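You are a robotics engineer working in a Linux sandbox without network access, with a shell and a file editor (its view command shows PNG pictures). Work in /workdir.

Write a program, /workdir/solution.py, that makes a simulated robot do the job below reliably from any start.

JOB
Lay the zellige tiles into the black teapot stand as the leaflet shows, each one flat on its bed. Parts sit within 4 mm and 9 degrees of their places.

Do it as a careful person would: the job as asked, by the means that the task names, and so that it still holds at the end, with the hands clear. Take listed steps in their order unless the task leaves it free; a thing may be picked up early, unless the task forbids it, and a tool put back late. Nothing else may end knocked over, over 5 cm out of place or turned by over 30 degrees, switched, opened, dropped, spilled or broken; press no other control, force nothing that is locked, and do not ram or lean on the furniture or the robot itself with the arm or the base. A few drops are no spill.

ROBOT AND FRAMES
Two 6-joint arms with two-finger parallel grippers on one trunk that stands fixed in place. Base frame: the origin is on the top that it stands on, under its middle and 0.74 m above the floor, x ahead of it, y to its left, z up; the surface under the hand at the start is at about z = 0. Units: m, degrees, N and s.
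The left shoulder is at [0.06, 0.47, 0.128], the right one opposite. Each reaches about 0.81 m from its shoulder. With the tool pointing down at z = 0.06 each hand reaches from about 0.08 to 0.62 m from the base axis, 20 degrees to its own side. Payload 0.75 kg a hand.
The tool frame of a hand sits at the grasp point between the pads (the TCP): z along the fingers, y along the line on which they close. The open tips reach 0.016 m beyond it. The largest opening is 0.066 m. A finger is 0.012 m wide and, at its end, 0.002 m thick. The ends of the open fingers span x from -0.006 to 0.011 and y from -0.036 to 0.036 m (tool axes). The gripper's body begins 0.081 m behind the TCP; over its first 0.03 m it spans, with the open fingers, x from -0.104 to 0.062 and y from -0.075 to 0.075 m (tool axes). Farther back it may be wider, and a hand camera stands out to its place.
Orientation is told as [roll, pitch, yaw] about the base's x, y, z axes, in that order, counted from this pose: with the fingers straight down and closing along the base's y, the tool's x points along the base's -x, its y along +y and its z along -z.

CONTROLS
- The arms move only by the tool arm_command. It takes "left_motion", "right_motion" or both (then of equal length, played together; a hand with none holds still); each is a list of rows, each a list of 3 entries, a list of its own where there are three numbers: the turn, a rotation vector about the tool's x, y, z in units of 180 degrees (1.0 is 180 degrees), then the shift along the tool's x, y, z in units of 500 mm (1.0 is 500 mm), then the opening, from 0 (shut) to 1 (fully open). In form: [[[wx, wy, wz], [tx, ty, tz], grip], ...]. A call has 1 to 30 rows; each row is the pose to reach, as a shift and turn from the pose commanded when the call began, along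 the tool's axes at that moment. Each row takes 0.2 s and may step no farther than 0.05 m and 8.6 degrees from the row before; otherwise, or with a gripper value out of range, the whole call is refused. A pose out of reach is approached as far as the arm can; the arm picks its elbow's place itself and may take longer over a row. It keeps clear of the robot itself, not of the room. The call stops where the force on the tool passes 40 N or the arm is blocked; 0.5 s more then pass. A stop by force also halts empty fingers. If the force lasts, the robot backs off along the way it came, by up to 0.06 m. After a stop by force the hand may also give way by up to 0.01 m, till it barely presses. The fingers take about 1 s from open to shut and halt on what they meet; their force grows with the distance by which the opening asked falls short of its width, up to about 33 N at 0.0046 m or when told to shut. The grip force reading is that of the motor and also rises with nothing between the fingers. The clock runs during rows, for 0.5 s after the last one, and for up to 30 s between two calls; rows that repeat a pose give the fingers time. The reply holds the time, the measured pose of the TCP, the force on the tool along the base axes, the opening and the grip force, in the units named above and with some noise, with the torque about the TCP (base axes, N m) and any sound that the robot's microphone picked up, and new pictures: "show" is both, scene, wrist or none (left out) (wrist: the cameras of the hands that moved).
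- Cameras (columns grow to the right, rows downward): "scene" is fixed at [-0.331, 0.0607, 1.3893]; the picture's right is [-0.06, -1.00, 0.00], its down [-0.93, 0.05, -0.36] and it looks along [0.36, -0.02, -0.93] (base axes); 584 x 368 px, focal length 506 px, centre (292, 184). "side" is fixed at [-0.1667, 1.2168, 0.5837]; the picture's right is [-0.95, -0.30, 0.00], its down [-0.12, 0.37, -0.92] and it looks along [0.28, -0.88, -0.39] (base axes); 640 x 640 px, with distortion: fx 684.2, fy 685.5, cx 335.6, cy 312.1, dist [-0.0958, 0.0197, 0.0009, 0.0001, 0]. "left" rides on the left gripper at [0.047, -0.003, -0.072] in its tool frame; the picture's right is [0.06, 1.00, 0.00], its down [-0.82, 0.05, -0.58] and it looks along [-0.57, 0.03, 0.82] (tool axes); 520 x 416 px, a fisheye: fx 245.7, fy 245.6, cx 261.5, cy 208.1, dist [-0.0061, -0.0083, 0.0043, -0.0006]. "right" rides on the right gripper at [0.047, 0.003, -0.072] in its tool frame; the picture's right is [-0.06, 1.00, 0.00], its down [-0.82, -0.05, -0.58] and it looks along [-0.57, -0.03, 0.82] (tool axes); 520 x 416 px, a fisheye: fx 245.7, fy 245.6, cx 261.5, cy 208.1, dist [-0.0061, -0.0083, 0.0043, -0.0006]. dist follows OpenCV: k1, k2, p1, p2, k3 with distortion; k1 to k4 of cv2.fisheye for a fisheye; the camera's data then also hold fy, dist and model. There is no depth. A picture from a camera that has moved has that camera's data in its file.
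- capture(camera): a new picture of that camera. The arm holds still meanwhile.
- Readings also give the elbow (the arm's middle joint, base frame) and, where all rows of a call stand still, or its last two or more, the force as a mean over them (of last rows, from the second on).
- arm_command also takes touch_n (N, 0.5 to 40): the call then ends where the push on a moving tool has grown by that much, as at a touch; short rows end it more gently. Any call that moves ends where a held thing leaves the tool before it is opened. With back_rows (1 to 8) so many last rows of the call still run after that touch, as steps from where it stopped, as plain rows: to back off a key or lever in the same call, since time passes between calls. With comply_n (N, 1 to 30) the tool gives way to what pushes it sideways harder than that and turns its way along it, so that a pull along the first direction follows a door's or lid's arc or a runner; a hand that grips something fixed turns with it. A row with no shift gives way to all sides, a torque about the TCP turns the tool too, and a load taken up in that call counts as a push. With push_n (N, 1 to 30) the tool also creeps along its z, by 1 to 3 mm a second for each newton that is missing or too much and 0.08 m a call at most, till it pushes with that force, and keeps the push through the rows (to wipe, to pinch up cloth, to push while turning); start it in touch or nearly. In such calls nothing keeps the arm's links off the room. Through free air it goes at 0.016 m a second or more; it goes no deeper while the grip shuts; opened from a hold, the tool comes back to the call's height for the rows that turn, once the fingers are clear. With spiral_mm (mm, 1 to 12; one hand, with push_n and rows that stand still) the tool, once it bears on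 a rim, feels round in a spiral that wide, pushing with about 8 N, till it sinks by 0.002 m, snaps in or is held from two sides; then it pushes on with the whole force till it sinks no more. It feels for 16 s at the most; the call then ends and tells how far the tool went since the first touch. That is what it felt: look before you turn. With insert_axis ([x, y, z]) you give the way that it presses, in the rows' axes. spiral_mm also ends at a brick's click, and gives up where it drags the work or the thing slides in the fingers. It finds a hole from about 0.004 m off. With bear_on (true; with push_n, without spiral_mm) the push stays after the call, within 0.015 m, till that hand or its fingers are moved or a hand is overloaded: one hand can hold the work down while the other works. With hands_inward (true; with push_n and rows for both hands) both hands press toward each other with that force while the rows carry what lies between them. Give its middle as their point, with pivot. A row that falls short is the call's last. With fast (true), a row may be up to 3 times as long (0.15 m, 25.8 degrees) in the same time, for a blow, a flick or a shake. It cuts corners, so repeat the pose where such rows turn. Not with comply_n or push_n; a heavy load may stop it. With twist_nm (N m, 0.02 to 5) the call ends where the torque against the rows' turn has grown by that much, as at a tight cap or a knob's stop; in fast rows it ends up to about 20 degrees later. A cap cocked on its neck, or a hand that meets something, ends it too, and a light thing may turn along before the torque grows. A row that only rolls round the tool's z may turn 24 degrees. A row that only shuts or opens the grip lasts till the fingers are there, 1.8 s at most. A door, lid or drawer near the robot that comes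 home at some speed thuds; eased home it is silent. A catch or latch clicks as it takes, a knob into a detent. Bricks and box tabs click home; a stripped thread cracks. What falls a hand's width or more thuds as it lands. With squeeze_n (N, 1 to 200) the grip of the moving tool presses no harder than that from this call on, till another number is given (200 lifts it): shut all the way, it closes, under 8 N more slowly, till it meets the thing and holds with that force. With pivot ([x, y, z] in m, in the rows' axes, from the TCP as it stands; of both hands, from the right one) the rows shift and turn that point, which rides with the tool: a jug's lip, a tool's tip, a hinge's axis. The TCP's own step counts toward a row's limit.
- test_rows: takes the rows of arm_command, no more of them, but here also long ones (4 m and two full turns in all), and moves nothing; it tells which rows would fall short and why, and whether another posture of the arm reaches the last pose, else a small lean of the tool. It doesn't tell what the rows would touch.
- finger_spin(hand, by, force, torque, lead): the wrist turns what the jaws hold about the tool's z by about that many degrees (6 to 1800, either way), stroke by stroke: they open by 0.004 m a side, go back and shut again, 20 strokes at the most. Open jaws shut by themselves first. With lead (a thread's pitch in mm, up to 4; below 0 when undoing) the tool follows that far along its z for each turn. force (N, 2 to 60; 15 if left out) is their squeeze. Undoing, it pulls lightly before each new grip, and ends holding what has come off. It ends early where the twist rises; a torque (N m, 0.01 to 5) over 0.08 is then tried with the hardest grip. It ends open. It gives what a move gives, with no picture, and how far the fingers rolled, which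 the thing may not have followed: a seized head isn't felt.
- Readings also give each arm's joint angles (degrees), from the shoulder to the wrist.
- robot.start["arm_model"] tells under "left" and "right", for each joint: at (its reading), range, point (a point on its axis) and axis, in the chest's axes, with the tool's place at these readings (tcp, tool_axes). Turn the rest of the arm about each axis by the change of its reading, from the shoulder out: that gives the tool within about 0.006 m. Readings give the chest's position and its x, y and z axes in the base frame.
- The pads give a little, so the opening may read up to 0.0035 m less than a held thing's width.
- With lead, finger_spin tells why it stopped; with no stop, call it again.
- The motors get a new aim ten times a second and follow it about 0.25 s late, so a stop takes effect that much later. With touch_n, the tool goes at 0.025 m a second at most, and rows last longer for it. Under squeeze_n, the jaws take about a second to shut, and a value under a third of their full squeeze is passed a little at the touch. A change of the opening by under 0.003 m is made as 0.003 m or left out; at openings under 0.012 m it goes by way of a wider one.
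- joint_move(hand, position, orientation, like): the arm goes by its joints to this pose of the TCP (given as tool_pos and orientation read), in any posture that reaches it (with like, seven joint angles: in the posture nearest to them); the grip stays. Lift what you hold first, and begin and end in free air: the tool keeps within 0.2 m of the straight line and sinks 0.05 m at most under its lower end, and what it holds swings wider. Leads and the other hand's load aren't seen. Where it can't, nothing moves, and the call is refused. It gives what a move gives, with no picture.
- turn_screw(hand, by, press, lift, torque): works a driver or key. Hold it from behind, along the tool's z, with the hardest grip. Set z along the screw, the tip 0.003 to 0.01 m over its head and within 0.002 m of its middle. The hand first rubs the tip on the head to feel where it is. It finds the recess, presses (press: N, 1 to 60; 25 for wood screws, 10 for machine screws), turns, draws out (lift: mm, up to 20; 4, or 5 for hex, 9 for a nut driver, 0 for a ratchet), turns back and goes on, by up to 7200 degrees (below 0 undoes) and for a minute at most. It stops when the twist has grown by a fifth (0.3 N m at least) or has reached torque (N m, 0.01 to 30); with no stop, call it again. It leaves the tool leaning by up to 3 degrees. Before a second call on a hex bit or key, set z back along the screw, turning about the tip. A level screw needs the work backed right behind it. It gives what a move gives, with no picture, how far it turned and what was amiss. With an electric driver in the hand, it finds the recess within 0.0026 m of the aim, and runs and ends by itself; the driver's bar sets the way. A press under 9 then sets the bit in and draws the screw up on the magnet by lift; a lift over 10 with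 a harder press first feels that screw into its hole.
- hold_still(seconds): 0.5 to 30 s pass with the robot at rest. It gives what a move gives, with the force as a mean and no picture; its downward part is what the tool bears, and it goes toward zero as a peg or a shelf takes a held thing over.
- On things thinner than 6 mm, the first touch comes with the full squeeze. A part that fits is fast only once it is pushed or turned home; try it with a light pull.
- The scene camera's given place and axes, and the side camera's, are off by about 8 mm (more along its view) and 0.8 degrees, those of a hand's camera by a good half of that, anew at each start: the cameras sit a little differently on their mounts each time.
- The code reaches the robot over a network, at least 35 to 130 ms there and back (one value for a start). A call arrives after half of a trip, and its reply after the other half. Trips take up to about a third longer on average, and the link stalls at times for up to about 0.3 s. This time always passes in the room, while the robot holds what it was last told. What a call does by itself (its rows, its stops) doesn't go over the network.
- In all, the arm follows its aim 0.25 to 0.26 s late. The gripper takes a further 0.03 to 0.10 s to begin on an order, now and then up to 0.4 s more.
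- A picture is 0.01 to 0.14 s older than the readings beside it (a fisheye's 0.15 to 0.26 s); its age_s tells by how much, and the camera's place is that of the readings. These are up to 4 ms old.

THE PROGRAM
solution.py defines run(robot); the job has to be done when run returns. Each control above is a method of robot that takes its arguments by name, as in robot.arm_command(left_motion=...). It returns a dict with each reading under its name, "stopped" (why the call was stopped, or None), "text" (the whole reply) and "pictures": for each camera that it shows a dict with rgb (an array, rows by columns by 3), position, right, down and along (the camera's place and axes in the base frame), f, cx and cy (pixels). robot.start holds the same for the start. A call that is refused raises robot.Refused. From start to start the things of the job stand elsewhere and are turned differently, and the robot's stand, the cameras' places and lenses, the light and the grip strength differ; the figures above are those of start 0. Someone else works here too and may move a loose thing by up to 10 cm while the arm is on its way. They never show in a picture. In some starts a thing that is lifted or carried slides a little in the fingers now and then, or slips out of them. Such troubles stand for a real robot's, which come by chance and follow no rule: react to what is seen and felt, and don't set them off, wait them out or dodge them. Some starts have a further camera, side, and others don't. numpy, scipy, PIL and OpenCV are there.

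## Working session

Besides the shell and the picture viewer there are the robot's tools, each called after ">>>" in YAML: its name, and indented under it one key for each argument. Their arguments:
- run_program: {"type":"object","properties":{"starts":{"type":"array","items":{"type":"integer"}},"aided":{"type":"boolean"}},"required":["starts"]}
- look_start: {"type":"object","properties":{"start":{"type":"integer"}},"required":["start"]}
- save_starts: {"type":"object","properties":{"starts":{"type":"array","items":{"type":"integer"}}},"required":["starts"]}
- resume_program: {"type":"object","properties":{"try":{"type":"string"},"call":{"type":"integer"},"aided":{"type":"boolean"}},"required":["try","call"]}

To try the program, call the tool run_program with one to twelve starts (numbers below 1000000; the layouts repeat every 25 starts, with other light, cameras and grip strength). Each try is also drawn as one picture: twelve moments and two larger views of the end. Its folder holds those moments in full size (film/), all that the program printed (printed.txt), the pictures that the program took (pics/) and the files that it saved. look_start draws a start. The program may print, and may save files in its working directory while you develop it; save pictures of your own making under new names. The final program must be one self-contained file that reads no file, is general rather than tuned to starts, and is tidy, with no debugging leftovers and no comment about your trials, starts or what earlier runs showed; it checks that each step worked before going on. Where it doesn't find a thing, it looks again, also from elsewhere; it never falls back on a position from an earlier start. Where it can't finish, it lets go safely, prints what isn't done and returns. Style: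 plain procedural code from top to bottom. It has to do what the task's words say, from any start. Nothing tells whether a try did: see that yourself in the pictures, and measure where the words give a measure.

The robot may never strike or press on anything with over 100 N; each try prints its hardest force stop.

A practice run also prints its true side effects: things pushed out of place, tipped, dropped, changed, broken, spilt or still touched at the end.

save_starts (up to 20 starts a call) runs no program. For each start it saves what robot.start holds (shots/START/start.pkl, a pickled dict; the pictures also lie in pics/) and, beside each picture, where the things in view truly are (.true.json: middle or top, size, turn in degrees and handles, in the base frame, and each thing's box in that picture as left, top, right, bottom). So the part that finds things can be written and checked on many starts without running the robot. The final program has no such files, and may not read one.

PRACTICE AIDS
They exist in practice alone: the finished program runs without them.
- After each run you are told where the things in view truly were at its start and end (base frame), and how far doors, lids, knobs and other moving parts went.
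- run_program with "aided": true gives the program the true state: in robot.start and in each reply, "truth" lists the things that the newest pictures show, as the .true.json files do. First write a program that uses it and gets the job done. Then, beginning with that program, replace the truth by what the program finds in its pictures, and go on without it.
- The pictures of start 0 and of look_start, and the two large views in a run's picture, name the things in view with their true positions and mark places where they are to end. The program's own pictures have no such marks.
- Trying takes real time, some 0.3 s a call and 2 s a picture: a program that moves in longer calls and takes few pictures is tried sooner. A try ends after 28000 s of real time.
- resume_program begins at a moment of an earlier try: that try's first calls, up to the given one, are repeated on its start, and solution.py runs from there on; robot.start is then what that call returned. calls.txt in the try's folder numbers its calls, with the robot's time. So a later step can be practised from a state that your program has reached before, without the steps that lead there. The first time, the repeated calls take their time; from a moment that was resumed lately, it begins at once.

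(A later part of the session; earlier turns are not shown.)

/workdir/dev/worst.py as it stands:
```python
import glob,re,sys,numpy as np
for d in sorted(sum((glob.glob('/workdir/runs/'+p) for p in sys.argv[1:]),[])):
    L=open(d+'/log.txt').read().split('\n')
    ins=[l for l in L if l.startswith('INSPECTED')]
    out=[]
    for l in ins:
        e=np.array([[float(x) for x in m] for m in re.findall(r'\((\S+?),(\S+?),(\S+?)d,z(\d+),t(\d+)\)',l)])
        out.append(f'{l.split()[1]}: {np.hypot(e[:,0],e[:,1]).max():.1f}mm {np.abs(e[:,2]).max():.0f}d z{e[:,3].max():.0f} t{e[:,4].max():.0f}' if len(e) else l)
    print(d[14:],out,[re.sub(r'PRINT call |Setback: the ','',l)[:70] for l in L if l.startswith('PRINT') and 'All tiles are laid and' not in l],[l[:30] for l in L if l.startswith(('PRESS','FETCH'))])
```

```bash
cd /workdir; python dev/worst.py '040_*'; cd dev; cat p[0-9]_*.py | sed -n 1180,1800p
```

```text
040_start13 ['16: 1.9mm 1d z25 t0', '17: 1.9mm 1d z25 t0'] ['461 white tile is not where it was.', '588 right arm has no clear way.', '607 white tile is not where it was.'] ['FETCH right cost 7.1 w 51 open']
040_start168 ['17: 2.3mm 2d z25 t0'] [] []
040_start302 ['17: 2.3mm 2d z25 t0'] [] []
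040_start309 ['17: 2.0mm 2d z25 t0'] [] []
040_start323 ['17: 1.6mm 2d z25 t0'] [] []
040_start38 ['17: 2.3mm 2d z25 t0'] ['81 star tile is not where it was.', '604 right arm has no clear way.', '607 right arm has no clear way.', '612 right arm has no clear way.'] []
    return None


def stand_views(world, arm, count):
    """So many pictures of the stand from different sides, or as many as can be had."""
    looks = (look_at_stand(world, arm, turn * DEG) for turn in (0, -110, 110, -55, 55))
    views = list(itertools.islice(filter(None, looks), count))
    if not views:
        raise Setback("the stand could not be found again")
    return views


def inspect(world):
    """Looks at the mosaic from three sides and strikes from the list of laid tiles those that are not seated."""
    arm = nearest_arm(world, world.stand[:2, 3])
    call_up(world, arm)
    views = stand_views(world, arm, 3)
    world.loose = [tile for tile in world.loose if free_slots(world, tile.kind)]
    for slot, (kind, _) in list(world.laid.items()):
        if not is_seated(kind, error_in_slot(world, views, kind, slot)):
            del world.laid[slot]
            world.handled_at[kind] = (world.stand @ slot_pose(slot))[:2, 3]
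    world.doubtful = False


# ---------------------------------------------------------------- finding a tile that has fallen

# How much greener, paler and brighter than the wood each material looks from above, and by how much these vary (as logarithms).
LOOKS = {"wood": (0, 0, 0, 0.025, 0.09, 0.3), "clay": (-0.03, -0.05, 0.1, 0.03, 0.12, 0.25),
         "rim": (-0.04, 0.55, -0.4, 0.025, 0.1, 0.3), "bed": (-0.02, 0.48, -0.2, 0.03, 0.1, 0.3),
         "star": (0.33, -0.67, 0.27, 0.1, 0.22, 0.25), "blue": (-0.13, 1.28, -0.28, 0.045, 0.27, 0.25),
         "green": (0.41, 0.86, 0.05, 0.11, 0.18, 0.27), "white": (-0.01, 0.5, 0.6, 0.025, 0.09, 0.2)}
MATERIALS = list(LOOKS)
# An arm's foot, which is as dark as the rim, as drums: radius and top.
FOOT = np.array([(108, 10), (92, 40), (80, 90)]) * MM
PIVOT = np.array([0, 0, -GLAZE / 2])


def surface(kind, step):
    """Points all over a tile, with their normals times the area that each stands for."""
    points, normals = along_outline(OUTLINE[kind], step, step / 2)
    side = cv2.arcLength(np.float32(OUTLINE[kind]), True) / len(points)
    grid = np.array(list(itertools.product(np.arange(-10, 11) * step, np.arange(-9.5, 10) * step)))
    face = grid[[cv2.pointPolygonTest(np.float32(OUTLINE[kind]), tuple(point), False) > 0 for point in grid]]
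    bands = np.array([(1.5, 3), (4.5, 3), (8.5, 5), (13.5, 5)]) * MM
    parts = [(at_height(points, -depth), normals * side * height) for depth, height in bands]
    parts += [(at_height(face, z), at_height(0 * face, up * step ** 2)) for z, up in ((0, 1), (-THICK, -1))]
    return [np.concatenate(part) for part in zip(*parts)]


def draw_known(world, eye, places):
    """The height and the material of the known things, as the eye sees them against a map of the table."""
    circle = polar(1.0, np.arange(60) * 6 * DEG)
    disc, recess = (apply(world.stand, at_height(outline, 0))[:, :2] for outline in (STAND_RADIUS * circle, RECESS))
    solids = [([disc, recess], 0, RIM_Z, "rim"), ([recess], BED_Z, BED_Z, "bed")]
    solids += [([shoulder[:2] + radius * circle], 0, top, "rim") for shoulder in SHOULDERS.values() for radius, top in FOOT]
    laid = [(kind, world.stand @ pose) for kind, pose in world.laid.values()]
    for kind, pose in laid + [(tile.kind, tile.pose) for tile in world.loose]:
        outline, top = outline_at(kind, pose), pose[2, 3]
        solids += [([outline], top - THICK, top - GLAZE, "clay"), ([outline], top - GLAZE, top, kind)]
    layers = [(z, outlines, MATERIALS.index(material))
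              for outlines, low, high, material in solids for z in np.linspace(low, high, 1 + round((high - low) / MM))]
    canvas, cell = np.zeros(places.shape, np.float32), places[0, 1, 0] - places[0, 0, 0]
    for z, outlines, material in sorted(layers, key=lambda layer: layer[0]):
        cells = [(on_table(eye, at_height(outline, z)) - places[0, 0]) / cell for outline in outlines]
        cv2.fillPoly(canvas, [np.round(8 * corners).astype(np.int32) for corners in cells], (z, material), shift=3)
    return canvas[..., 0], canvas[..., 1]


def relief(world, centre):
    """The height of the known things round a place, at 1 mm a cell."""
    across = np.arange(-90, 91) * MM
    eye, places = np.r_[centre[:2], 1000], np.stack(np.meshgrid(across, across), -1) + centre[:2]
    return SimpleNamespace(eye=eye, corner=places[0, 0], cell=MM, heights=draw_known(world, eye, places)[0])


def on_table(eye, points):
    return eye[:2] + (points[..., :2] - eye[:2]) * eye[2] / (eye[2] - points[..., 2:])


def weigh(world, view, kind, centre, half, cell):
    """Maps of how much better than the known things a tile explains a picture: by its glaze or its clay, lit or in the shade."""
    def likeness(material, shade):
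        mean = np.multiply(LOOKS[material][:3], (1 - 0.28 * shade, 1 - 0.28 * shade, 1)) - (0, 0, 0.68 * shade)
        spread = np.multiply(LOOKS[material][3:], (1, 1 + 0.4 * shade, 1 + 0.3 * shade))
        return -3.5 * np.log1p(np.sum(((colour - mean) / spread) ** 2, -1) / 4) - np.log(spread.prod())

    eye = view.pose[:3, 3]
    rgb, seen, places = top_view(view, centre, (half, half), cell, 0)
    heights, materials = draw_known(world, eye, places)
    wood = np.median(rgb[seen & (materials == 0)], 0)
    colour = np.log((rgb + 8) / (wood + 8)) @ np.array([(-0.5, -1, 0), (1, 0, 1), (-0.5, 1, 0)])
    nearby = np.ones((2 * round(2.5 * MM / cell) + 1,) * 2)
    known = np.max([np.where(cv2.dilate(np.uint8(materials == i), nearby), likeness(material, shade), -np.inf)
                    for i, material in enumerate(MATERIALS) for shade in (0, 1)], 0)
    gains = np.array([likeness(material, shade) - known for material in (kind, "clay") for shade in (0, 1)])
    maps = np.float32(np.clip(gains / 3, -1, 1) * seen)
    return SimpleNamespace(eye=eye, corner=places[0, 0], cell=cell, maps=maps, heights=heights, seen=seen)


def map_cells(evidence, points):
    cells = (on_table(evidence.eye, points) - evidence.corner) / evidence.cell
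    cells = np.clip(cells + 0.5, 0, len(evidence.heights) - 1).astype(int)
    return cells[..., 1], cells[..., 0]


def support(evidences, ground, model, turns, places):
    """For poses of a tile: the area of the pictures that speaks for each, and which share of its glaze they show."""
    points, areas = (np.einsum("nij,pj->npi", turns.as_matrix(), part) for part in (model[0] - PIVOT, model[1]))
    points += places[:, None]
    is_glaze = model[0][:, 2] > -GLAZE
    layer = np.where(is_glaze, 0, 2) + (areas[..., 2] < 0.5 * np.linalg.norm(model[1], axis=1))
    gains, in_view = 0, 0
    for evidence in evidences:
        cells, way = map_cells(evidence, points), evidence.eye - places
        shown = np.maximum(np.einsum("npi,ni->np", areas, way / np.linalg.norm(way, axis=1, keepdims=True)), 0)
        shown *= (points[..., 2] > evidence.heights[cells] - 1.5 * MM) * evidence.seen[cells]
        gains, in_view = gains + shown * evidence.maps[(layer, *cells)], in_view + shown
    buried = (points[..., 2] < ground.heights[map_cells(ground, points)] - 2.5 * MM) @ np.linalg.norm(model[1], axis=1)
    off_a_face = np.abs(wrap(np.arccos(np.clip(turns.as_matrix()[:, 2, 2], -1, 1)), np.pi / 2))
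    scores = gains.sum(1) * (1 - 0.25 * np.minimum(off_a_face, 20 * DEG)) - 3 * buried
    return scores, gains @ is_glaze / (in_view @ is_glaze + 1e-4)


def may_lie_at(world, places):
    """Where a fallen tile is worth seeking: at workable places, and not under the leaflet, whose paper looks like glaze."""
    x, y = np.moveaxis(apply(inv(world.leaflet), places)[..., :2], -1, 0)
    return is_workable(places[..., :2]) & ((x < -20 * MM) | (np.abs(y) > LEAFLET_WIDTH / 2 + 30 * MM))


def suspects(world, evidences, centre, half):
    """Places at which the pictures agree on glaze that no known tile accounts for, the likeliest first."""
    across = np.arange(-half, half, 3 * MM)
    places = np.stack(np.meshgrid(across + centre[0], across + centre[1], np.arange(3, 52, 4) * MM), -1)
    votes = np.zeros(places.shape[:-1])
    for evidence in evidences:
        glaze = cv2.GaussianBlur(np.maximum(evidence.maps[:2].max(0), 0), (0, 0), 3 * MM / evidence.cell)
        votes += glaze[map_cells(evidence, places)] ** 0.5
    votes *= may_lie_at(world, places)
    while True:
        place = places[np.unravel_index(np.argmax(votes), votes.shape)]
        votes[np.linalg.norm(places[..., :2] - place[:2], axis=-1) < 30 * MM] = 0
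        yield place


def fit_stray(world, evidences, kind, place):
    """Seeks a tile's pose near a place, however it may lie, by random guesses that narrow down."""
    random, model, ground = np.random.default_rng(0), surface(kind, 4 * MM), relief(world, place)
    ground.heights = cv2.erode(ground.heights, np.ones((5, 5)))
    any_way = Rotation.random(1500, random)
    turns = Rotation.concatenate([any_way, Rotation.from_rotvec(random.uniform(0, (0, 0, 2 * np.pi), (300, 3)))])
    places = place + random.normal(0, 4 * MM, (len(turns), 3))
    flips = Rotation.from_rotvec(np.pi * np.eye(20, 3))
    scores, shares = support(evidences, ground, model, turns, places)
    leaders = np.argsort(-scores)
    for size, kept in zip(np.geomspace(1, 0.1, 24), np.geomspace(40, 3, 24).astype(int)):
        brood = 600 // kept
        parents, varied = np.repeat(leaders[:kept], brood), np.arange(kept * brood) % brood > 0
        steps = random.normal(0, size, (len(parents), 6)) * (random.random((len(parents), 6)) < 0.6) * varied[:, None]
        flip = flips[np.where(varied, random.integers(0, len(flips), len(parents)), -1)]
        turns = turns[parents] * flip * Rotation.from_rotvec(15 * DEG * steps[:, :3])
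        places = places[parents] + 3.5 * MM * steps[:, 3:]
        scores, shares = support(evidences, ground, model, turns, places)
        leaders = np.arange(kept) * brood + scores.reshape(kept, brood).argmax(1)
        leaders = leaders[np.argsort(-scores[leaders])]
    best = leaders[0]
    pose = frame(places[best], turns[best].as_rotvec()) @ frame(-PIVOT)
    return SimpleNamespace(kind=kind, pose=pose, score=scores[best], share=shares[best])


# ---------------------------------------------------------------- taking and laying a tile

def is_holding(arm, width):
    return -4 * MM < arm.opening - width < 3.5 * MM


def close_on(job, goal):
    """Lowers the open fingers round the tile, shuts them and lifts it."""
    arm = job.arm
    settle(arm, shifted(goal, z=job.depth + 4 * MM), 2.5 * MM, 4.5 * MM)
    settle(arm, goal, 1.8 * MM, 0.7 * MM, 8)
    set_opening(arm, 0)
    if not is_holding(arm, job.width):
        raise Setback(f"the fingers did not close on the {job.tile.kind} tile")
    # The pads centre and square the tile, but leave the errors along them.
    error = twist_of(frame(-FINGERTIPS) @ inv(tool_pose(arm)) @ goal @ frame(FINGERTIPS)) * (1, 0, 1, 0, 1, 0)
    held = frame(FINGERTIPS) @ frame(error[:3], error[3:]) @ frame(-FINGERTIPS) @ inv(job.upright)
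    arm.load = SimpleNamespace(kind=job.tile.kind, width=job.width, gripped=held, pose=held)
    rise(arm, max(CRUISE_Z, tips_of(goal)[2] + 25 * MM))


def take(world, job):
    """Takes a tile from the table; tells whether it lay as expected."""
    arm, kind = job.arm, job.tile.kind
    call_up(world, arm)
    goal = job.tile.pose @ job.in_tile
    world.task, world.handled_at[kind] = (arm, goal), job.tile.pose[:2, 3]
    arm.grip = min((job.width + 2 * FINGER_ROOM) / FULL_OPENING, 1)
    foreseen = crowding(world, job.tile, goal, job.width)
    travel(world, arm, shifted(goal, z=HOVER))
    forget(world, job.tile)
    found = note_tiles(world, look(arm))
    tile = next((tile for tile in found if tile.kind == kind and gap(tile.pose, job.tile.pose) < 15 * MM), None)
    if tile is None:
        raise Setback(f"the {kind} tile is not where it was")
    turn = wrap(yaw_of(tile.pose) - yaw_of(job.tile.pose), SYMMETRY[kind])
    pose = flat(*tile.pose[:3, 3], yaw_of(job.tile.pose) + turn)
    goal = pose @ job.in_tile
    if abs(turn) > 12 * DEG or crowding(world, tile, goal, job.width) > foreseen + DETOUR:
        return False
    leeway = [shifted(goal, *polar(2.5 * MM, k * np.pi / 2), -4 * MM) for k in range(4)]
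    if not can_reach(arm, [shifted(goal, z=20 * MM), goal, *leeway]):
        world.failed.append(world.task)
        return False
    forget(world, tile)
    settle(arm, shifted(goal, z=job.depth + 8 * MM), 2.5 * MM, 3 * MM)
    fit = fit_lying(look(arm), kind, pose, 2.5 * MM, 0.7 * MM)
    if fit.share < 0.45:
        raise Setback(f"the {kind} tile could not be made out")
    close_on(job, level(fit.pose, fit.pose[2, 3]) @ job.in_tile)
    return True


def see_held(view, arm):
    """Brings the tile's pose in the hand up to date, for it may have slid down."""
    load, tool = arm.load, tool_pose(arm)
    if not is_holding(arm, load.width):
        raise Setback(f"the {load.kind} tile left the fingers")
    options = []
    for sink in np.arange(-2, 5) * 1.5 * MM:
        start = shifted(tool @ load.gripped, z=-sink)
        fit = fit_tile(view, load.kind, start, [2 * MM, 2 * MM, 0.8 * MM, 0.7 * DEG, 0.7 * DEG, 2 * DEG], (5, 3.5, 2.5, 1.5))
        along = (fit.pose[:3, 3] - start[:3, 3]) @ tool[:3, 0]
        options.append((fit.count * np.exp(-(along / (3 * MM)) ** 2) * (0.78 if sink else 1), fit))
    fit = max(options, key=lambda option: option[0])[1]
    if fit.share < 0.4:
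        raise Setback(f"the {load.kind} tile sits badly in the fingers")
    load.pose = inv(tool) @ fit.pose


def let_go(arm, margin):
    """Opens the fingers and draws them back; a slanted hand far enough to be out from under the tile before it rises."""
    set_opening(arm, arm.load.width + 2 * margin)
    arm.load = None
    nudge(arm, tool_pose(arm) @ frame((0, 0, -12 * MM - 30 * MM * np.sin(slant_of(tool_pose(arm))))))
    rise(arm)


def put_down(world, arm):
    """Sets the held tile down on a free part of the table, as near to flat as the hand can."""
    load = arm.load
    steepest = np.clip(slant_of(inv(load.pose)) - 15 * DEG, 38 * DEG, 50 * DEG)
    for limit in np.repeat(np.arange(steepest, 0, -5 * DEG), 2):
        goal = best_stopover(world, arm, release_pose(load, limit))
        if goal is not None:
            world.task = (arm, goal)
            travel(world, arm, shifted(goal, z=HOVER + 6 * MM))
            if can_reach(arm, [shifted(goal, z=20 * MM), shifted(goal, z=-3 * MM)]):
                break
            world.failed.append(world.task)
    else:
< truncated lines 268-333 >
...rame, and the width.

    With each go its cost, and how far the pads may be askew to the faces that they take.
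    """
    grips = []
    for grip, depth in itertools.product(GRIPS[kind] + END_GRIPS[kind], np.linspace(3, 13, 5) * MM):
        yaw, width, along, _ = grip
        terms = (3, 0) if grip in END_GRIPS[kind] else (0, 15 * DEG)
        for shift in (-6 * MM, 0, 7 * MM) if grip in PETAL_GRIPS else (0,):
            grips.append(((along + shift, 0, -depth), (-np.sin(yaw), np.cos(yaw), 0), width, *terms))
    for x, y, side in itertools.product(np.arange(-3, 4) * 6 * MM, np.arange(-3, 4) * 5 * MM, (1, -1)):
        if cv2.pointPolygonTest(np.float32(OUTLINE[kind]), (x, y), True) > 3 * MM:
            grips.append(((x, y, -THICK / 2), (0, 0, side), THICK, 3 * (abs(x) > 12 * MM) + 12 * (kind != "star"), 15 * DEG))
    return grips


def room_map(world, centre):
    """Tells how far points near a centre are from the table and the known things."""
    ground = relief(world, centre)
    rooms = distance_transform_edt(np.arange(60) * MM > ground.heights.T[..., None] + 0.5 * MM, MM)
    return lambda points: map_coordinates(rooms, (points - (*ground.corner, 0)).T / MM, order=1, mode="nearest")


def righting_cost(kind, in_tile):
    """How much work is left once a tile that is held like this has been set down."""
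    cost = np.interp(slant_of(in_tile) / DEG, (20, 55, 90, 110, 145, 170), (0, 4, 16, 28, 28, 50))
    if slant_of(in_tile) > 95 * DEG and kind != "star":
        # It will be set on edge, where it only stands if it is on a long side.
        cost += 20 * abs(in_tile[0, 2]) / np.hypot(*in_tile[:2, 2] + 1e-9)
    return cost


def plan_fetch(world, stray):
    """The grip that keeps the fingers clear of all else and lets the hand set the tile down most nearly flat."""
    room_at, options = room_map(world, stray.pose[:3, 3]), []
    for point, line, width, grip_cost, most_skew in stray_grips(stray.kind):
        line, off_centre = stray.pose[:3, :3] @ line, np.linalg.norm(np.add(point, (0, 0, THICK / 2)))
        yaw, lean = np.arctan2(-line[0], line[1]), np.arcsin(np.clip(line[2], -1, 1))
        for pitch, skew in itertools.product(np.arange(-42, 37, 6) * DEG, {0, np.clip(lean, -most_skew, most_skew)}):
            if abs(lean - skew) > 50 * DEG:
                continue
            goal, square = (pointing_down(*apply(stray.pose, point), yaw, pitch, angle) @ frame((0, 0, 2 * MM))
                            for angle in (lean - skew, lean))
            in_tile = inv(stray.pose) @ square
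            cost = grip_cost + 250 * off_centre + righting_cost(stray.kind, in_tile)
            cost += 2 * abs(pitch) + 4 * abs(lean) + 6 * abs(skew)
            for margin, extra in ((FINGER_ROOM, 0), (4.5 * MM, 2.5)):
                opening = min(width + 2 * margin, FULL_OPENING)
                room = room_at(apply(goal, np.concatenate([finger_points(w) for w in np.linspace(width, opening, 3)]))).min()
                if room > 1.5 * MM:
                    total = cost + extra + 16 * max(0, 1 - room / (5 * MM))
                    options.append(SimpleNamespace(cost=total, goal=goal, in_tile=in_tile, width=width, opening=opening))
    best = None
    for option, arm in itertools.product(sorted(options, key=lambda option: option.cost), world.arms):
        if best is None or option.cost < best.cost:
            cost = option.cost + strain(world, arm, option.goal, option.width)
            if cost < (best.cost if best else np.inf):
                best = SimpleNamespace(**{**vars(option), "cost": cost, "arm": arm})
    return best


def fetch(world, kind, job):
    """Takes a fallen tile, however it lies, and sets it down in the open."""
    arm, goal = job.arm, job.goal
    call_up(world, arm, SEARCH_Z)
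    world.task, arm.grip = (arm, goal), job.opening / FULL_OPENING
    before = goal @ frame((0, 0, -22 * MM))
    travel(world, arm, shifted(before, z=max(CRUISE_Z - tips_of(before)[2], 18 * MM)))
    if not can_reach(arm, [before, goal]):
        raise Setback(f"the {arm.name} hand cannot get at the {kind} tile")
    settle(arm, before, 2.5 * MM, 2.5 * MM)
    settle(arm, goal @ frame((0, 0, -9 * MM)), 1.8 * MM, 2 * MM, 6)
    settle(arm, goal, 1.5 * MM, 1 * MM, 6)
    set_opening(arm, 0)
    if abs(arm.opening - job.width) > 7 * MM:
        raise Setback(f"the fingers did not close on the {kind} tile")
    arm.load = SimpleNamespace(kind=kind, width=arm.opening + 1.5 * MM, pose=inv(job.in_tile))
    rise(arm, max(CRUISE_Z, tips_of(goal)[2] + 30 * MM))
    put_down(world, arm)


def drag(world, kind, pose, end, top=None):
    """The shut fingers press on a tile and draw it along until they are over a place, where its top is to be at a height."""
    start = apply(pose, (0, 0, 0 if tilt_of(pose) < 65 * DEG else -THICK / 2))[:2]
    points = apply(pose, surface(kind, 2 * MM)[0])
    height = points[np.linalg.norm(points[:, :2] - start, axis=1) < 4 * MM, 2].max()
    options = [(arm, pointing_down(*start, height, yaw_of(pose) + k * np.pi / 2)) for arm in world.arms for k in range(4)]
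    arm, touch = min(options, key=lambda option: strain(world, *option, 0))
    if strain(world, arm, touch, 0) == np.inf:
        raise Setback(f"the {kind} tile lies where no hand can get at it")
    world.failed.append((arm, touch))
    call_up(world, arm, SEARCH_Z)
    travel(world, arm, shifted(touch, z=HOVER))
    set_opening(arm, 0)
    settle(arm, shifted(touch, z=points[:, 2].max() - height + 3 * MM), 1.2 * MM, 2 * MM)
    for share in (0, 0, 0.5, 1, 1):
        nudge(arm, shifted(touch, *share * (end - start), share * ((top or height) - height) - 2.5 * MM))
    rise(arm)


def way_out(world, spot):
    """The direction away from the nearest of the things on the table."""
    things = [(world.stand[:2, 3], STAND_RADIUS)] + [(tile.pose[:2, 3], 20 * MM) for tile in world.loose]
    middle, _ = min(things, key=lambda thing: np.linalg.norm(spot - thing[0]) - thing[1])
    return (spot - middle) / np.linalg.norm(spot - middle)


def failures_near(world, spot):
    return sum(np.linalg.norm(tips_of(pose)[:2] - spot) < 20 * MM for _, pose in world.failed)


def look_round(world, kind, spot):
    """Pictures of a place from above and from four sides, or fewer if the missing tile turns up flat on the table."""
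    arm, views = nearest_arm(world, spot), []
    call_up(world, arm, SEARCH_Z)
    goals = [safely(world, arm, pointing_down(*spot, 0.16, bearing_of(arm, spot) + turn * DEG)) for turn in (0, -100)]
    goals += [facing(world, arm, spot, SEARCH_Z, turn * DEG) for turn in (-135, -45, 45, 135)]
    for view in views_from(world, arm, goals):
        for tile in note_tiles(world, view):
            # A tile that the fingers keep missing only seems to lie flat.
            if tile.kind == kind and failures_near(world, tile.pose[:2, 3]) >= 2:
                forget(world, tile)
        if unaccounted(world, kind) <= 0:
            break
        fit = fit_stand(view, list(world.laid.values()), world.stand, [3 * MM] * 3 + [0.7 * DEG] * 3, (6, 4, 2.5, 1.5))
        if fit.share > 0.45 and fit.count > 150:
            view.pose = world.stand @ inv(fit.pose) @ view.pose
        views.append(view)
    return views


def set_right(world, views, stray):
    """Counts a tile as laid, presses it home, fetches it or drags it out of a tight spot, according to how it lies."""
    kind, pose, spot = stray.kind, stray.pose, stray.pose[:2, 3]
    slot = min(free_slots(world, kind), key=lambda slot: gap(world.stand @ slot_pose(slot), pose))
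    place = world.stand @ slot_pose(slot)
    error = inv(place) @ pose
    off = np.linalg.norm(apply(error, (0, 0, -THICK / 2)) + (0, 0, THICK / 2))
    in_slot = off < 12 * MM and tilt_of(error) < 100 * DEG and abs(wrap(yaw_of(error), SYMMETRY[kind])) < 20 * DEG
    by_edges = error_in_slot(world, views, kind, slot, lenient=True) if in_slot and tilt_of(error) < 15 * DEG else None
    pose = pose if by_edges is None else place @ by_edges
    if is_seated(kind, inv(place) @ pose):
        world.laid[slot] = (kind, slot_pose(slot))
        return
    world.handled_at[kind] = spot
    world.doubtful = world.doubtful or gap(pose, world.stand) < STAND_RADIUS + 40 * MM
    job = plan_fetch(world, stray)
    failures = failures_near(world, spot)
    if in_slot and (job is None or kind == "white" and failures < 2):
        # A tile that leans is drawn past its place, uphill, so that it rolls back on to its foot.
        uphill = -pose[:2, 2] / max(np.hypot(*pose[:2, 2]), 0.3) * np.interp(tilt_of(pose) / DEG, (45, 90), (4 * MM, 12 * MM))
        drag(world, kind, pose, place[:2, 3] + uphill + polar(min(failures, 3) * MM, 2.4 * failures), TOP_Z)
    elif job:
        fetch(world, kind, job)
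    else:
        drag(world, kind, pose, spot + 25 * MM * way_out(world, spot))


def rescue(world, kind, spot, follow=True):
    """Looks for a missing tile round a place and deals with it; tells whether it was found."""
    views = look_round(world, kind, spot)
    if unaccounted(world, kind) <= 0 or not views:
        return unaccounted(world, kind) <= 0
    on_stand = [from_stand(view, world.stand) for view in views]
    seated = [slot for slot in free_slots(world, kind) if is_seated(kind, error_in_slot(world, on_stand, kind, slot))]
    if seated:
        world.laid.update({slot: (kind, slot_pose(slot)) for slot in seated})
        world.handled_at[kind] = spot
        return True
    evidences = [weigh(world, view, kind, spot, 0.22, MM) for view in views]
    strays = [fit_stray(world, evidences, kind, place) for place in itertools.islice(suspects(world, evidences, spot, 0.12), 3)]
    stray = max(strays, key=lambda stray: max(stray.score, 0) * stray.share * may_lie_at(world, stray.pose[:3, 3]))
    if stray.score < 3e-4 or stray.share < (0.05 if stray.score > 6e-4 else 0.3) or not may_lie_at(world, stray.pose[:3, 3]):
        return False
    if follow and np.linalg.norm(stray.pose[:2, 3] - spot) > 45 * MM:
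        return rescue(world, kind, stray.pose[:2, 3], False)
    set_right(world, on_stand, stray)
    return True


def search(world, kind):
    """Looks for a missing tile round the place where it was last handled, then all over the table."""
    if kind in world.handled_at and rescue(world, kind, world.handled_at.pop(kind)):
        return
    views = survey(world)
    if unaccounted(world, kind) > 0 and views:
        places = suspects(world, [weigh(world, view, kind, (0.25, 0), 0.8, 2 * MM) for view in views], (0.25, 0), 0.7)
        if not any(rescue(world, kind, place[:2]) for place in itertools.islice(places, 3)):
            print(f"A {kind} tile cannot be found for now.")
            world.elusive.add(kind)


# ---------------------------------------------------------------- the job

# How long the robot goes on trying without laying a further tile, in seconds, and how many steps it takes at most.
PATIENCE, MOST_STEPS = 1000, 400


def recover(world, arm):
    """After a setback: lifts the hand, finds the stand anew if the hand was near it, and sets down what it holds."""
    spot = tips_of(tool_pose(arm))[:2]
    play(arm, [arm.aim] * 2)
    if arm.load and arm.opening < 5 * MM:
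        world.handled_at[arm.load.kind], arm.load = spot, None
    if not arm.load:
        set_opening(arm, max(arm.opening + 8 * MM, 20 * MM))
    with contextlib.suppress(Setback):
        rise(arm, 0.08)
    jump(arm, joints_for(arm, safely(world, arm, pointing_down(*spot, 0.1, yaw_of(tool_pose(arm) @ DOWN)))))
    if np.linalg.norm(spot - world.stand[:2, 3]) < STAND_RADIUS + 40 * MM:
        world.doubtful = True
        stand_views(world, arm, 1)
    if arm.load:
        put_down(world, arm)


def advance(world, kind):
    """Brings one tile of the kind to its slot or nearer to it."""
    job = plan(world, kind)
    if job is None:
        world.loose = [tile for tile in world.loose if tile.kind != kind]
        world.elusive.discard(kind)
    elif take(world, job):
        (lay if job.direct else put_down)(world, job.arm)


def next_step(world):
    """Accounts for every tile first, then checks the mosaic if it is in doubt, and only then lays on."""
    missing = [kind for kind in missing_kinds(world) if kind not in world.elusive]
    if not world.ready:
        set_up(world)
    elif world.troubled:
        for arm in world.arms:
            if arm.load or gap(tool_pose(arm), resting_pose(arm)) > 30 * MM:
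                recover(world, arm)
        world.troubled = False
    elif missing:
        search(world, missing[-1])
    elif world.doubtful:
        inspect(world)
    else:
        advance(world, next(kind for kind in SLOTS if free_slots(world, kind)))


def leave(world, arm):
    """Lowers a tile that the hand still holds on to whatever lies below, lets go, and takes the hand away."""
    if arm.load:
        corners, ground = apply(tool_pose(arm) @ arm.load.pose, corners_of(arm.load.kind)), relief(world, tips_of(tool_pose(arm)))
        with contextlib.suppress(Setback):
            nudge(arm, shifted(tool_pose(arm), z=np.max(ground.heights[map_cells(ground, corners)]) - corners[:, 2].min()))
        let_go(arm, RELEASE_ROOM)
    if world.ready:
        send_to_rest(world, arm)


def run(robot):
    world = SimpleNamespace(
        robot=robot,
        arms=[make_arm(robot, name) for name in SHOULDERS],
        laid={},          # kind and pose of the seated tiles, by slot
        loose=[],         # the tiles known to lie flat on the table
        task=None,        # the arm at work and the pose that it is after
        failed=[],        # the tasks that went wrong
        handled_at={},    # where each kind was last handled
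        elusive=set(),    # the kinds that were sought in vain
        ready=False,      # the stand and the arms' errors are known
        troubled=False,   # the hands have to recover from a setback
        doubtful=False)   # the mosaic has to be inspected
    record, deadline = 0, PATIENCE
    for _ in range(MOST_STEPS):
        world.task = None
        try:
            next_step(world)
        except (Setback, robot.Refused) as setback:
            print(f"Setback: {setback}.")
            world.troubled = True
            if world.task:
                world.failed.append(world.task)
        left = {kind: len(free_slots(world, kind)) for kind in SLOTS if free_slots(world, kind)}
        time = max(arm.reply["time"] for arm in world.arms)
        if len(world.laid) > record:
            record, deadline = len(world.laid), time + PATIENCE
        if time > deadline or not (left or world.doubtful):
            break
    for arm in world.arms:
        with contextlib.suppress(Setback, robot.Refused):
            leave(world, arm)
    if left:
        print("Not done; tiles that are not laid:", ", ".join(f"{count} {kind}" for kind, count in left.items()))
    else:
        print("All tiles are laid, but the last check did not succeed." if world.doubtful else "All tiles are laid and seated.")
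```

```bash
cd /workdir/runs; grep -n -E "PLAN|PRINT|SEARCH|FETCH|RECOVER|rescue|stray|INSPECT|stopover| take" 040_start13/log.txt | sed -n 20,200p | cut -c1-200; echo; grep -n -E "PLAN|PRINT|SEARCH|FETCH|RECOVER|rescue|stray|INSPECT|stopover| take" 040_start38/log.txt | sed -n 30,200p | cut -c1-200
```

```text
228:PLAN green left cost 0.5 [ 71.2 181.4  15.8] yaw -164 w 22 pitch 0 lean 0 direct True room 92
234: take True [-0.3  0.  -0.4  0.   0.   0. ] 21.1
254:PLAN green left cost 3.2 [214.1 536.4  15.3] yaw -120 w 22 pitch 10 lean 0 direct True room 23
260: take True [-1.1  0.   0.1  0.   0.1  0. ] 21.1
280:PLAN white right cost 0.1 [ 352.4 -348.2   15.8] yaw 73 w 20 pitch 0 lean 0 direct True room 142
286: take True [-0.6 -0.  -0.2 -0.   0.1 -0. ] 18.4
305:PLAN white right cost 0.1 [ 320.2 -178.7   16. ] yaw 6 w 20 pitch 0 lean 0 direct True room 212
311: take True [ 0.2  0.   0.3 -0.  -0.6  0. ] 18.4
330:PLAN white left cost 0.2 [317.9 257.4  16.8] yaw 12 w 20 pitch 0 lean 0 direct True room 160
336: take True [-0.5 -0.  -1.   0.  -0.3 -0. ] 18.4
355:PLAN white right cost 0.2 [ 188.5 -317.8   15.8] yaw 66 w 20 pitch 0 lean 0 direct True room 23
357:PRINT call 461 Setback: the white tile is not where it was.
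358:RECOVER right opening 0.0346
359:PLAN white left cost 0.3 [179.6 214.2  15.8] yaw 165 w 20 pitch 0 lean 0 direct True room 112
365: take True [-0.6 -0.   0.4 -0.   0.2  0. ] 18.4
384:PLAN white left cost 0.3 [460.9 228.8  15.8] yaw 26 w 20 pitch 0 lean 0 direct True room 274
390: take True [ 0.4  0.   1.5 -0.  -0.2  0. ] 18.4
409:PLAN white left cost 0.6 [140.5 307.1  15.4] yaw 27 w 20 pitch 0 lean 0 direct True room 18
415: take True [ 1.9  0.  -0.5  0.   0.   0. ] 18.4
434:PLAN white right cost 1.8 [ 212.7 -381.7   15.4] yaw 75 w 20 pitch 0 lean 0 direct True room 9
440: take True [ 0.2 -0.   0.1  0.  -0.  -0. ] 18.4
459:PLAN white right cost 10.4 [  73.5 -341.5   15.9] yaw 152 w 20 pitch 10 lean 0 direct True room -1
465:PRINT call 588 Setback: the right arm has no clear way.
466:RECOVER right opening 0.0655
491:INSPECTED 16 s(-0.3,-1.0,1d,z25,t0) p(-0.6,1.7,0d,z25,t0) d(0.0,-0.1,0d,z25,t0) d(-0.8,0.1,0d,z25,t0) p(-1.1,0.4,-1d,z25,t0) d(0.6,-0.3,-1d,z25,t0) d(-0.8,0.1,1d,z25,t0) p(-0.0,-0.5,-0d,z25,t0) d(
492:PLAN white right cost 15.0 [  73.5 -341.5   15.9] yaw 152 w 20 pitch 32 lean 0 direct False room 7
494:PRINT call 607 Setback: the white tile is not where it was.
495:RECOVER right opening 0.0346
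496:SEARCH white [ 0.1 -0.3]
497: rescue white [  73.5 -341.5]
505:   stray white [  71.  -342.7    7.4] r 428 tilt 1 score 2220 share 0.95 truth diam err [-1.7  0.7 -0.6] tilt 0
506:   stray white [ 132.  -392.9   20.3] r 439 tilt 154 score -363 share -0.34 
507:   stray white [ 160.9 -474.3   17.2] r 502 tilt 173 score 41 share 0.00 
508:FETCH right cost 7.1 w 51 open 66 tool 30 slant 29 at [-0.   1.  -7.2]
513: stopover (array([ 319. , -180. ,    8.8]), 29, 0)
516: rescue -> True
517:PLAN white right cost 0.1 [ 319.9 -180.5   16. ] yaw 90 w 20 pitch 0 lean 0 direct True room 210
523: take True [ 1.8 -0.   0.7  0.   0.2 -0. ] 18.4
565:INSPECTED 17 s(-0.3,-1.0,1d,z25,t0) p(-0.6,1.7,0d,z25,t0) d(0.0,-0.1,0d,z25,t0) d(-0.8,0.1,0d,z25,t0) p(-1.1,0.4,-1d,z25,t0) d(0.6,-0.3,-1d,z25,t0) d(1.0,-1.2,0d,z25,t0) d(-0.8,0.1,1d,z25,t0) p(-0
566:PRINT call 694 All tiles are laid and seated.

270: take True [ 0.1  0.  -0.   0.   0.5  0. ] 21.1
296:PLAN white right cost 0.1 [ 351.8 -348.    15.8] yaw 73 w 20 pitch 0 lean 0 direct True room 142
302: take True [ 1.  -0.   0.3 -0.   0.  -0. ] 18.4
321:PLAN white right cost 0.1 [ 313.1 -181.2   15.5] yaw 6 w 20 pitch 0 lean 0 direct True room 206
327: take True [ 0.5  0.  -1.1  0.   0.   0. ] 18.4
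346:PLAN white left cost 0.2 [319.  256.9  16.1] yaw 13 w 20 pitch 0 lean 0 direct True room 161
352: take True [-1.3 -0.  -1.6 -0.   0.1 -0. ] 18.4
371:PLAN white right cost 0.2 [ 188.  -318.    15.8] yaw 65 w 20 pitch 0 lean 0 direct True room 23
377: take True [-0.5 -0.  -0.6 -0.   0.1 -0. ] 18.4
396:PLAN white left cost 0.3 [179.1 213.9  15.9] yaw 165 w 20 pitch 0 lean 0 direct True room 113
402: take True [-1.4 -0.  -1.2  0.  -0.2 -0. ] 18.4
421:PLAN white left cost 0.3 [460.5 227.9  15.8] yaw 25 w 20 pitch 0 lean 0 direct True room 294
427: take True [-0.  -0.  -0.8 -0.   0.7 -0. ] 18.4
446:PLAN white left cost 0.5 [144.1 308.   16. ] yaw 28 w 20 pitch 0 lean 0 direct True room 19
452: take True [-0.3  0.  -0.8 -0.  -0.1  0. ] 18.4
471:PLAN white right cost 10.5 [  73.1 -341.7   15.9] yaw 152 w 20 pitch 10 lean 0 direct True room -1
477:PRINT call 604 Setback: the right arm has no clear way.
478:PLAN white right cost 15.0 [  73.1 -341.7   15.9] yaw 152 w 20 pitch 32 lean 0 direct False room 7
482:PRINT call 607 Setback: the right arm has no clear way.
483:PLAN white right cost 15.3 [  73.1 -341.7   15.9] yaw 152 w 20 pitch 0 lean 0 direct True room -5
489:PRINT call 612 Setback: the right arm has no clear way.
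490:PLAN white right cost 15.7 [  73.1 -341.7   15.9] yaw 152 w 51 pitch 32 lean 0 direct False room 11
496: take True [ 0.4  0.  -0.5  0.  -0.3  0. ] 49.8
498: stopover (array([ 317.2, -180. ,    8. ]), 32, 0)
501:PLAN white right cost 0.1 [ 318.9 -180.6   16. ] yaw 90 w 20 pitch 0 lean 0 direct True room 209
507: take True [-0.9 -0.  -0.1 -0.   0.2 -0. ] 18.4
549:INSPECTED 17 s(-0.7,1.2,1d,z25,t0) p(-0.4,0.2,-1d,z25,t0) d(-0.3,-0.8,-1d,z25,t0) d(-0.8,0.1,0d,z25,t0) p(-0.1,0.5,-2d,z25,t0) d(1.0,1.0,-0d,z25,t0) d(1.0,1.0,0d,z25,t0) d(-0.6,1.1,-2d,z25,t0) p(-
550:PRINT call 665 All tiles are laid and seated.
```

```bash
cd /workdir/runs; sed -n 459,516p 040_start13/log.txt | cut -c1-220; echo; sed -n 471,498p 040_start38/log.txt | cut -c1-220; ls -d *_start38 *_start13 *_start313; cd ../dev; cat p[0-9]_*.py | sed -n 1445,1515p
```

```text
PLAN white right cost 10.4 [  73.5 -341.5   15.9] yaw 152 w 20 pitch 10 lean 0 direct True room -1
  NOTE call 584 right hand would fall short row 22 (row 22: the arm would meet the robot's body; short by 0.008 m and 1.0 degrees; no clear posture reaches the last pose from here)
  NOTE call 585 right hand would fall short row 22 (row 22: the arm would meet the robot's body; short by 0.009 m and 1.0 degrees; no clear posture reaches the last pose from here)
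  NOTE call 586 right hand would fall short row 23 (row 23: the arm would meet the robot's body; short by 0.009 m and 0.0 degrees; no clear posture reaches the last pose from here)
  NOTE call 587 right hand would fall short row 25 (row 25: the arm would meet the robot's body; short by 0.009 m and 2.0 degrees; no clear posture reaches the last pose from here)
  NOTE call 588 right hand would fall short row 30 (row 30: the arm would meet the robot's body; short by 0.009 m and 0.0 degrees; no clear posture reaches the last pose from here)
PRINT call 588 Setback: the right arm has no clear way.
RECOVER right opening 0.0655
  pic 121 call 595 t=849 right tips [327.5  -0.7 127.6] open 65.5
   look_at_stand [327.7  -0.4   0.    0.    0.   16.9] 0.74 816
  pic 122 call 598 t=851 right tips [327.4  -1.1 126.3] open 65.5
   look_at_stand [327.7  -0.4   0.    0.    0.   16.9] 0.73 796
  pic 123 call 601 t=855 right tips [326.6  -0.2 130.2] open 65.5
   look_at_stand [327.7  -0.4   0.    0.    0.   16.9] 0.76 823
  pic 124 call 604 t=862 right tips [327.   -0.9 127.4] open 65.5
   look_at_stand [327.7  -0.4   0.    0.    0.   16.9] 0.75 759
 SEATED 3 True star 0 [-0.1 -0.4 -0.1  0.7  0.7  0.9] 0.97 315 s(-0.3,-1.0,1d,z25,t0)
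 SEATED 3 True blue 202 [ 0.4 -0.1  0.4 -0.6  0.4  0.3] 0.90 160 p(1.0,0.4,1d,z25,t0)
 SEATED 3 True blue 22 [-0.4  1.9 -0.7 -0.1  0.4  0.9] 0.95 157 p(-0.6,1.7,0d,z25,t0)
 SEATED 3 True blue 292 [ 0.   0.2  0.4 -0.4  1.  -0.1] 0.87 157 
 SEATED 3 True blue 112 [-1.  -0.3  0.7 -1.6  1.4  0.2] 0.90 156 p(-1.1,-0.5,0d,z25,t0)
 SEATED 3 True green 68 [ 0.3  0.3 -0.1  0.6  0.6 -0.6] 0.97 142 p(-0.0,-0.5,-0d,z25,t0)
 SEATED 3 True green 247 [ 0.6  0.  -0.2  0.5 -0.7 -0.2] 0.98 158 p(0.9,0.6,-0d,z25,t0)
 SEATED 3 True green 158 [-0.6  0.3 -0.2  0.4  0.4 -0.4] 0.90 165 p(-1.1,0.4,-1d,z25,t0)
 SEATED 3 True green 337 [ 0.6 -1.3 -0.2  1.1  0.   0.5] 0.98 173 
 SEATED 3 True white 225 [ 0.4 -0.5 -1.   1.1 -1.6 -0.4] 0.99 217 d(0.6,-0.3,-1d,z25,t0)
 SEATED 3 True white 180 [ 0.7  0.8 -0.6  1.7 -2.2 -1.3] 0.99 156 d(0.3,0.8,-1d,z25,t0)
 SEATED 3 True white 135 [-0.3 -0.2 -0.9 -1.7 -0.4 -0.3] 0.97 172 d(-0.8,0.1,0d,z25,t0)
 SEATED 3 True white 90 [-0.  -0.5 -1.4 -0.5 -1.5 -1.1] 0.98 184 d(-0.3,-1.1,-1d,z25,t0)
 SEATED 3 True white 45 [-0.2  0.8 -0.9  0.  -0.3  0.8] 0.99 131 d(-0.8,0.1,1d,z25,t0)
 SEATED 3 True white 0 [ 0.   0.1 -0.9 -1.  -0.2  0.2] 0.99 196 d(0.0,-0.1,0d,z25,t0)
 SEATED 3 True white 270 [-0.   1.2 -0.9  0.4 -0.2 -0.1] 1.00 132 d(0.6,1.8,0d,z25,t0)
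INSPECTED 16 s(-0.3,-1.0,1d,z25,t0) p(-0.6,1.7,0d,z25,t0) d(0.0,-0.1,0d,z25,t0) d(-0.8,0.1,0d,z25,t0) p(-1.1,0.4,-1d,z25,t0) d(0.6,-0.3,-1d,z25,t0) d(-0.8,0.1,1d,z25,t0) p(-0.0,-0.5,-0d,z25,t0) d(-0.3,-1.1,-1d,z25,t0) p(
PLAN white right cost 15.0 [  73.5 -341.5   15.9] yaw 152 w 20 pitch 32 lean 0 direct False room 7
  pic 125 call 607 t=870 right tips [  73.  -337.8   55.4] open 34.6
PRINT call 607 Setback: the white tile is not where it was.
RECOVER right opening 0.0346
SEARCH white [ 0.1 -0.3]
 rescue white [  73.5 -341.5]
  pic 126 call 616 t=891 right tips [  75.  -340.4  165.8] open 65.5
  pic 127 call 619 t=895 right tips [  74.3 -342.4  160.1] open 65.5
  pic 128 call 622 t=899 right tips [  21.4 -278.2   89.9] open 65.5
  pic 129 call 627 t=912 right tips [ 155.  -632.6   91.8] open 65.5
  pic 130 call 632 t=921 right tips [ -68.4 -612.8   92.5] open 65.5
  pic 131 call 637 t=935 right tips [ 139.1 -286.9   92.9] open 65.5
 SEATED 6 False white 315 [-0. -0. -0. -0.  0. -0.] 0.00 0 
   stray white [  71.  -342.7    7.4] r 428 tilt 1 score 2220 share 0.95 truth diam err [-1.7  0.7 -0.6] tilt 0
   stray white [ 132.  -392.9   20.3] r 439 tilt 154 score -363 share -0.34 
   stray white [ 160.9 -474.3   17.2] r 502 tilt 173 score 41 share 0.00 
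FETCH right cost 7.1 w 51 open 66 tool 30 slant 29 at [-0.   1.  -7.2]
    settle z 27.2 True 1 [ 0.2 -1.1 -0.1 -0.1 -0.  -0.1] F [0.0, 1.6, 2.9]
    settle z 16.0 True 1 [-0.5 -0.1 -0.5 -0.1  0.1  0.2] F [0.1, 1.5, 2.2]
    settle z 8.2 True 1 [ 0.4  0.4  0.   0.   0.1 -0.3] F [0.9, 0.8, 2.7]
 put_down opening 50.0
 stopover (array([ 319. , -180. ,    8.8]), 29, 0)
    settle z 18.8 True 1 [0.6 1.1 1.5 0.3 0.  0.3] F [0.6, 0.8, 2.3]
    settle z 9.3 True 4 [ 0.2  0.5  1.5 -0.2 -0.4 -0.1] F [3.9, 4.7, -2.5]
 rescue -> True

PLAN white right cost 10.5 [  73.1 -341.7   15.9] yaw 152 w 20 pitch 10 lean 0 direct True room -1
  NOTE call 600 right hand would fall short row 26 (row 26: the arm would meet the robot's body; short by 0.012 m and 4.0 degrees; no clear posture reaches the last pose from here)
  NOTE call 601 right hand would fall short row 30 (row 30: the arm would meet the robot's body; short by 0.012 m and 1.0 degrees; no clear posture reaches the last pose from here)
  NOTE call 602 right hand would fall short row 29 (row 29: the arm would meet the robot's body; short by 0.013 m and 5.0 degrees; no clear posture reaches the last pose from here)
  NOTE call 603 right hand would fall short row 25 (row 25: the arm would meet the robot's body; short by 0.014 m and 6.0 degrees; no clear posture reaches the last pose from here)
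  NOTE call 604 right hand would fall short row 30 (row 30: the arm would meet the robot's body; short by 0.013 m and 1.0 degrees; no clear posture reaches the last pose from here)
PRINT call 604 Setback: the right arm has no clear way.
PLAN white right cost 15.0 [  73.1 -341.7   15.9] yaw 152 w 20 pitch 32 lean 0 direct False room 7
  NOTE call 605 right hand would fall short row 28 (row 28: the arm would meet the robot's body; short by 0.005 m and 2.0 degrees; no clear posture reaches the last pose from here; it 
  NOTE call 606 right hand would fall short row 28 (row 28: the arm would meet the robot's body; short by 0.006 m and 3.0 degrees; no clear posture reaches the last pose from here; it 
  NOTE call 607 right hand would fall short row 30 (row 30: the arm would meet the robot's body; short by 0.005 m and 2.0 degrees; no clear posture reaches the last pose from here; it 
PRINT call 607 Setback: the right arm has no clear way.
PLAN white right cost 15.3 [  73.1 -341.7   15.9] yaw 152 w 20 pitch 0 lean 0 direct True room -5
  NOTE call 608 right hand would fall short row 24 (row 24: the arm would meet the robot's body; short by 0.016 m and 4.0 degrees; no clear posture reaches the last pose from here)
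  NOTE call 609 right hand would fall short row 30 (row 30: the arm would meet the robot's body; short by 0.016 m and 0.0 degrees; no clear posture reaches the last pose from here)
  NOTE call 610 right hand would fall short row 30 (row 30: the arm would meet the robot's body; short by 0.016 m and 0.0 degrees; no clear posture reaches the last pose from here)
  NOTE call 611 right hand would fall short row 27 (row 27: the arm would meet the robot's body; short by 0.017 m and 6.0 degrees; no clear posture reaches the last pose from here)
  NOTE call 612 right hand would fall short row 22, 23 (row 22: the arm would meet the robot's body; short by 0.005 m and 2.0 degrees; no clear posture reaches the last pose from here)
PRINT call 612 Setback: the right arm has no clear way.
PLAN white right cost 15.7 [  73.1 -341.7   15.9] yaw 152 w 51 pitch 32 lean 0 direct False room 11
  pic 124 call 615 t=905 right tips [  72.4 -342.    52.3] open 65.5
    settle z 24.3 True 1 [ 0.2  0.9  0.5 -0.4  0.  -0.2] F [-0.7, 1.4, 2.6]
  pic 125 call 618 t=908 right tips [  70.7 -345.9   23.9] open 65.5
    settle z 20.0 True 0 [ 0.1  1.3 -3.8 -0.3 -0.  -0.1] F [-0.5, 1.1, 1.6]
    settle z 7.0 True 1 [-0.6 -0.5  0.5  0.2 -0.  -0. ] F [1.3, 0.8, 2.5]
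 take True [ 0.4  0.  -0.5  0.  -0.3  0. ] 49.8
 put_down opening 49.8
 stopover (array([ 317.2, -180. ,    8. ]), 32, 0)
020_start13
021_start38
024_start13
025_start38
026_start38
036_start38
038_start313
040_start13
040_start38
    settle(arm, shifted(goal, z=-5 * MM if tilt > 20 * DEG else 0.5 * MM), 6 * MM, 1.2 * MM, 4)
    world.handled_at[load.kind] = tips_of(goal)[:2]
    if tilt < 5 * DEG:
        world.loose.append(SimpleNamespace(kind=load.kind, pose=level(tool_pose(arm) @ load.pose, THICK), seen_from=1))
    let_go(arm, RELEASE_ROOM)


def lay(world, arm):
    """Lowers the held tile over the rim, slides it in between its neighbours, and lets it down on the bed."""
    def goal(bottom, outward=0.0, aside=0.0):
        return stand @ slot_pose(slot, outward, bottom) @ flat(0, aside, 0, turn) @ inv(load.pose)

    def look_again(slack):
        view = look(arm)
        see_held(view, arm)
        return see_stand(world, covered_by_tile(view, load.kind, tool_pose(arm) @ load.pose), stand, slack)

    load, stand = arm.load, world.stand
    cost, slot, turn = best_slot(world, arm, load.kind, inv(load.pose), load.width)
    if cost == np.inf:
        return put_down(world, arm)
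    entry = {"star": 0, "white": 8 * MM}.get(load.kind, 5 * MM)
    world.task = (arm, goal(BED_Z))
    travel(world, arm, goal(48 * MM, entry))
    stand = look_again(6 * MM)
    settle(arm, goal(39 * MM, entry), 2 * MM, 2.5 * MM)
    settle(arm, goal(29.7 * MM, entry), 2 * MM, 1.5 * MM, 8)
    stand = look_again(2.5 * MM)
    settle(arm, goal(29.3 * MM), 1.2 * MM, 1.5 * MM, 6)
    for outward, aside in np.array([(0, 0), (-1.2, 0), (-0.6, 1.2), (-0.6, -1.2), (1.2, 0)]) * MM:
        stand = look_again(2 * MM)
        settle(arm, goal(28.7 * MM, outward, aside), 0.7 * MM, 1.5 * MM, 8)
        if load.kind == "white":
            # The diamond falls the last bit, since the inner finger has to stay above the petals.
            lowest_tip = min(apply(inv(stand) @ goal(0), [TIP_FRONT, TIP_REAR])[:, 2])
            stops = [(max(TOP_Z + 1.2 * MM - lowest_tip, BED_Z + 0.7 * MM), 0.9 * MM)]
        else:
            stops = [(22.5 * MM, 2 * MM), (BED_Z + 0.7 * MM, 0.9 * MM)]
        if all(settle(arm, goal(bottom, outward, aside), 1.5 * MM, up, 3)[2] > -2.7 * MM for bottom, up in stops):
            settle(arm, goal(stops[-1][0], outward, aside), 1.7 * MM, 2.5 * MM, 4)
            break
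        settle(arm, goal(29.3 * MM), 2 * MM, 1.5 * MM, 4)
    else:
        raise Setback(f"the {load.kind} tile does not go down into its slot")
    world.handled_at[load.kind] = (stand @ slot_pose(slot))[:2, 3]
    let_go(arm, 6 * MM if load.kind == "star" else 3 * MM)
    arm.grip = 1.0
    view = look(arm)
    stand = see_stand(world, covered_by_tile(view, load.kind, stand @ slot_pose(slot)), stand, 3 * MM)
    if not is_seated(load.kind, error_in_slot(world, [from_stand(view, stand)], load.kind, slot)):
        raise Setback(f"the {load.kind} tile does not seem to be seated")
    world.laid[slot] = (load.kind, slot_pose(slot))
    world.doubtful = not any(free_slots(world, kind) for kind in SLOTS)


# ---------------------------------------------------------------- setting a fallen tile right

SEARCH_Z = 0.09


def stray_grips(kind):
    """Each way to pinch a tile: the point between the pads and the line on which they close, in its frame, and the width.

    With each go its cost, and how far the pads may be askew to the faces that they take.
    """
    grips = []
    for grip, depth in itertools.product(GRIPS[kind] + END_GRIPS[kind], np.linspace(3, 13, 5) * MM):
        yaw, width, along, _ = grip
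        terms = (3, 0) if grip in END_GRIPS[kind] else (0, 15 * DEG)
        for shift in (-6 * MM, 0, 7 * MM) if grip in PETAL_GRIPS else (0,):
            grips.append(((along + shift, 0, -depth), (-np.sin(yaw), np.cos(yaw), 0), width, *terms))
```

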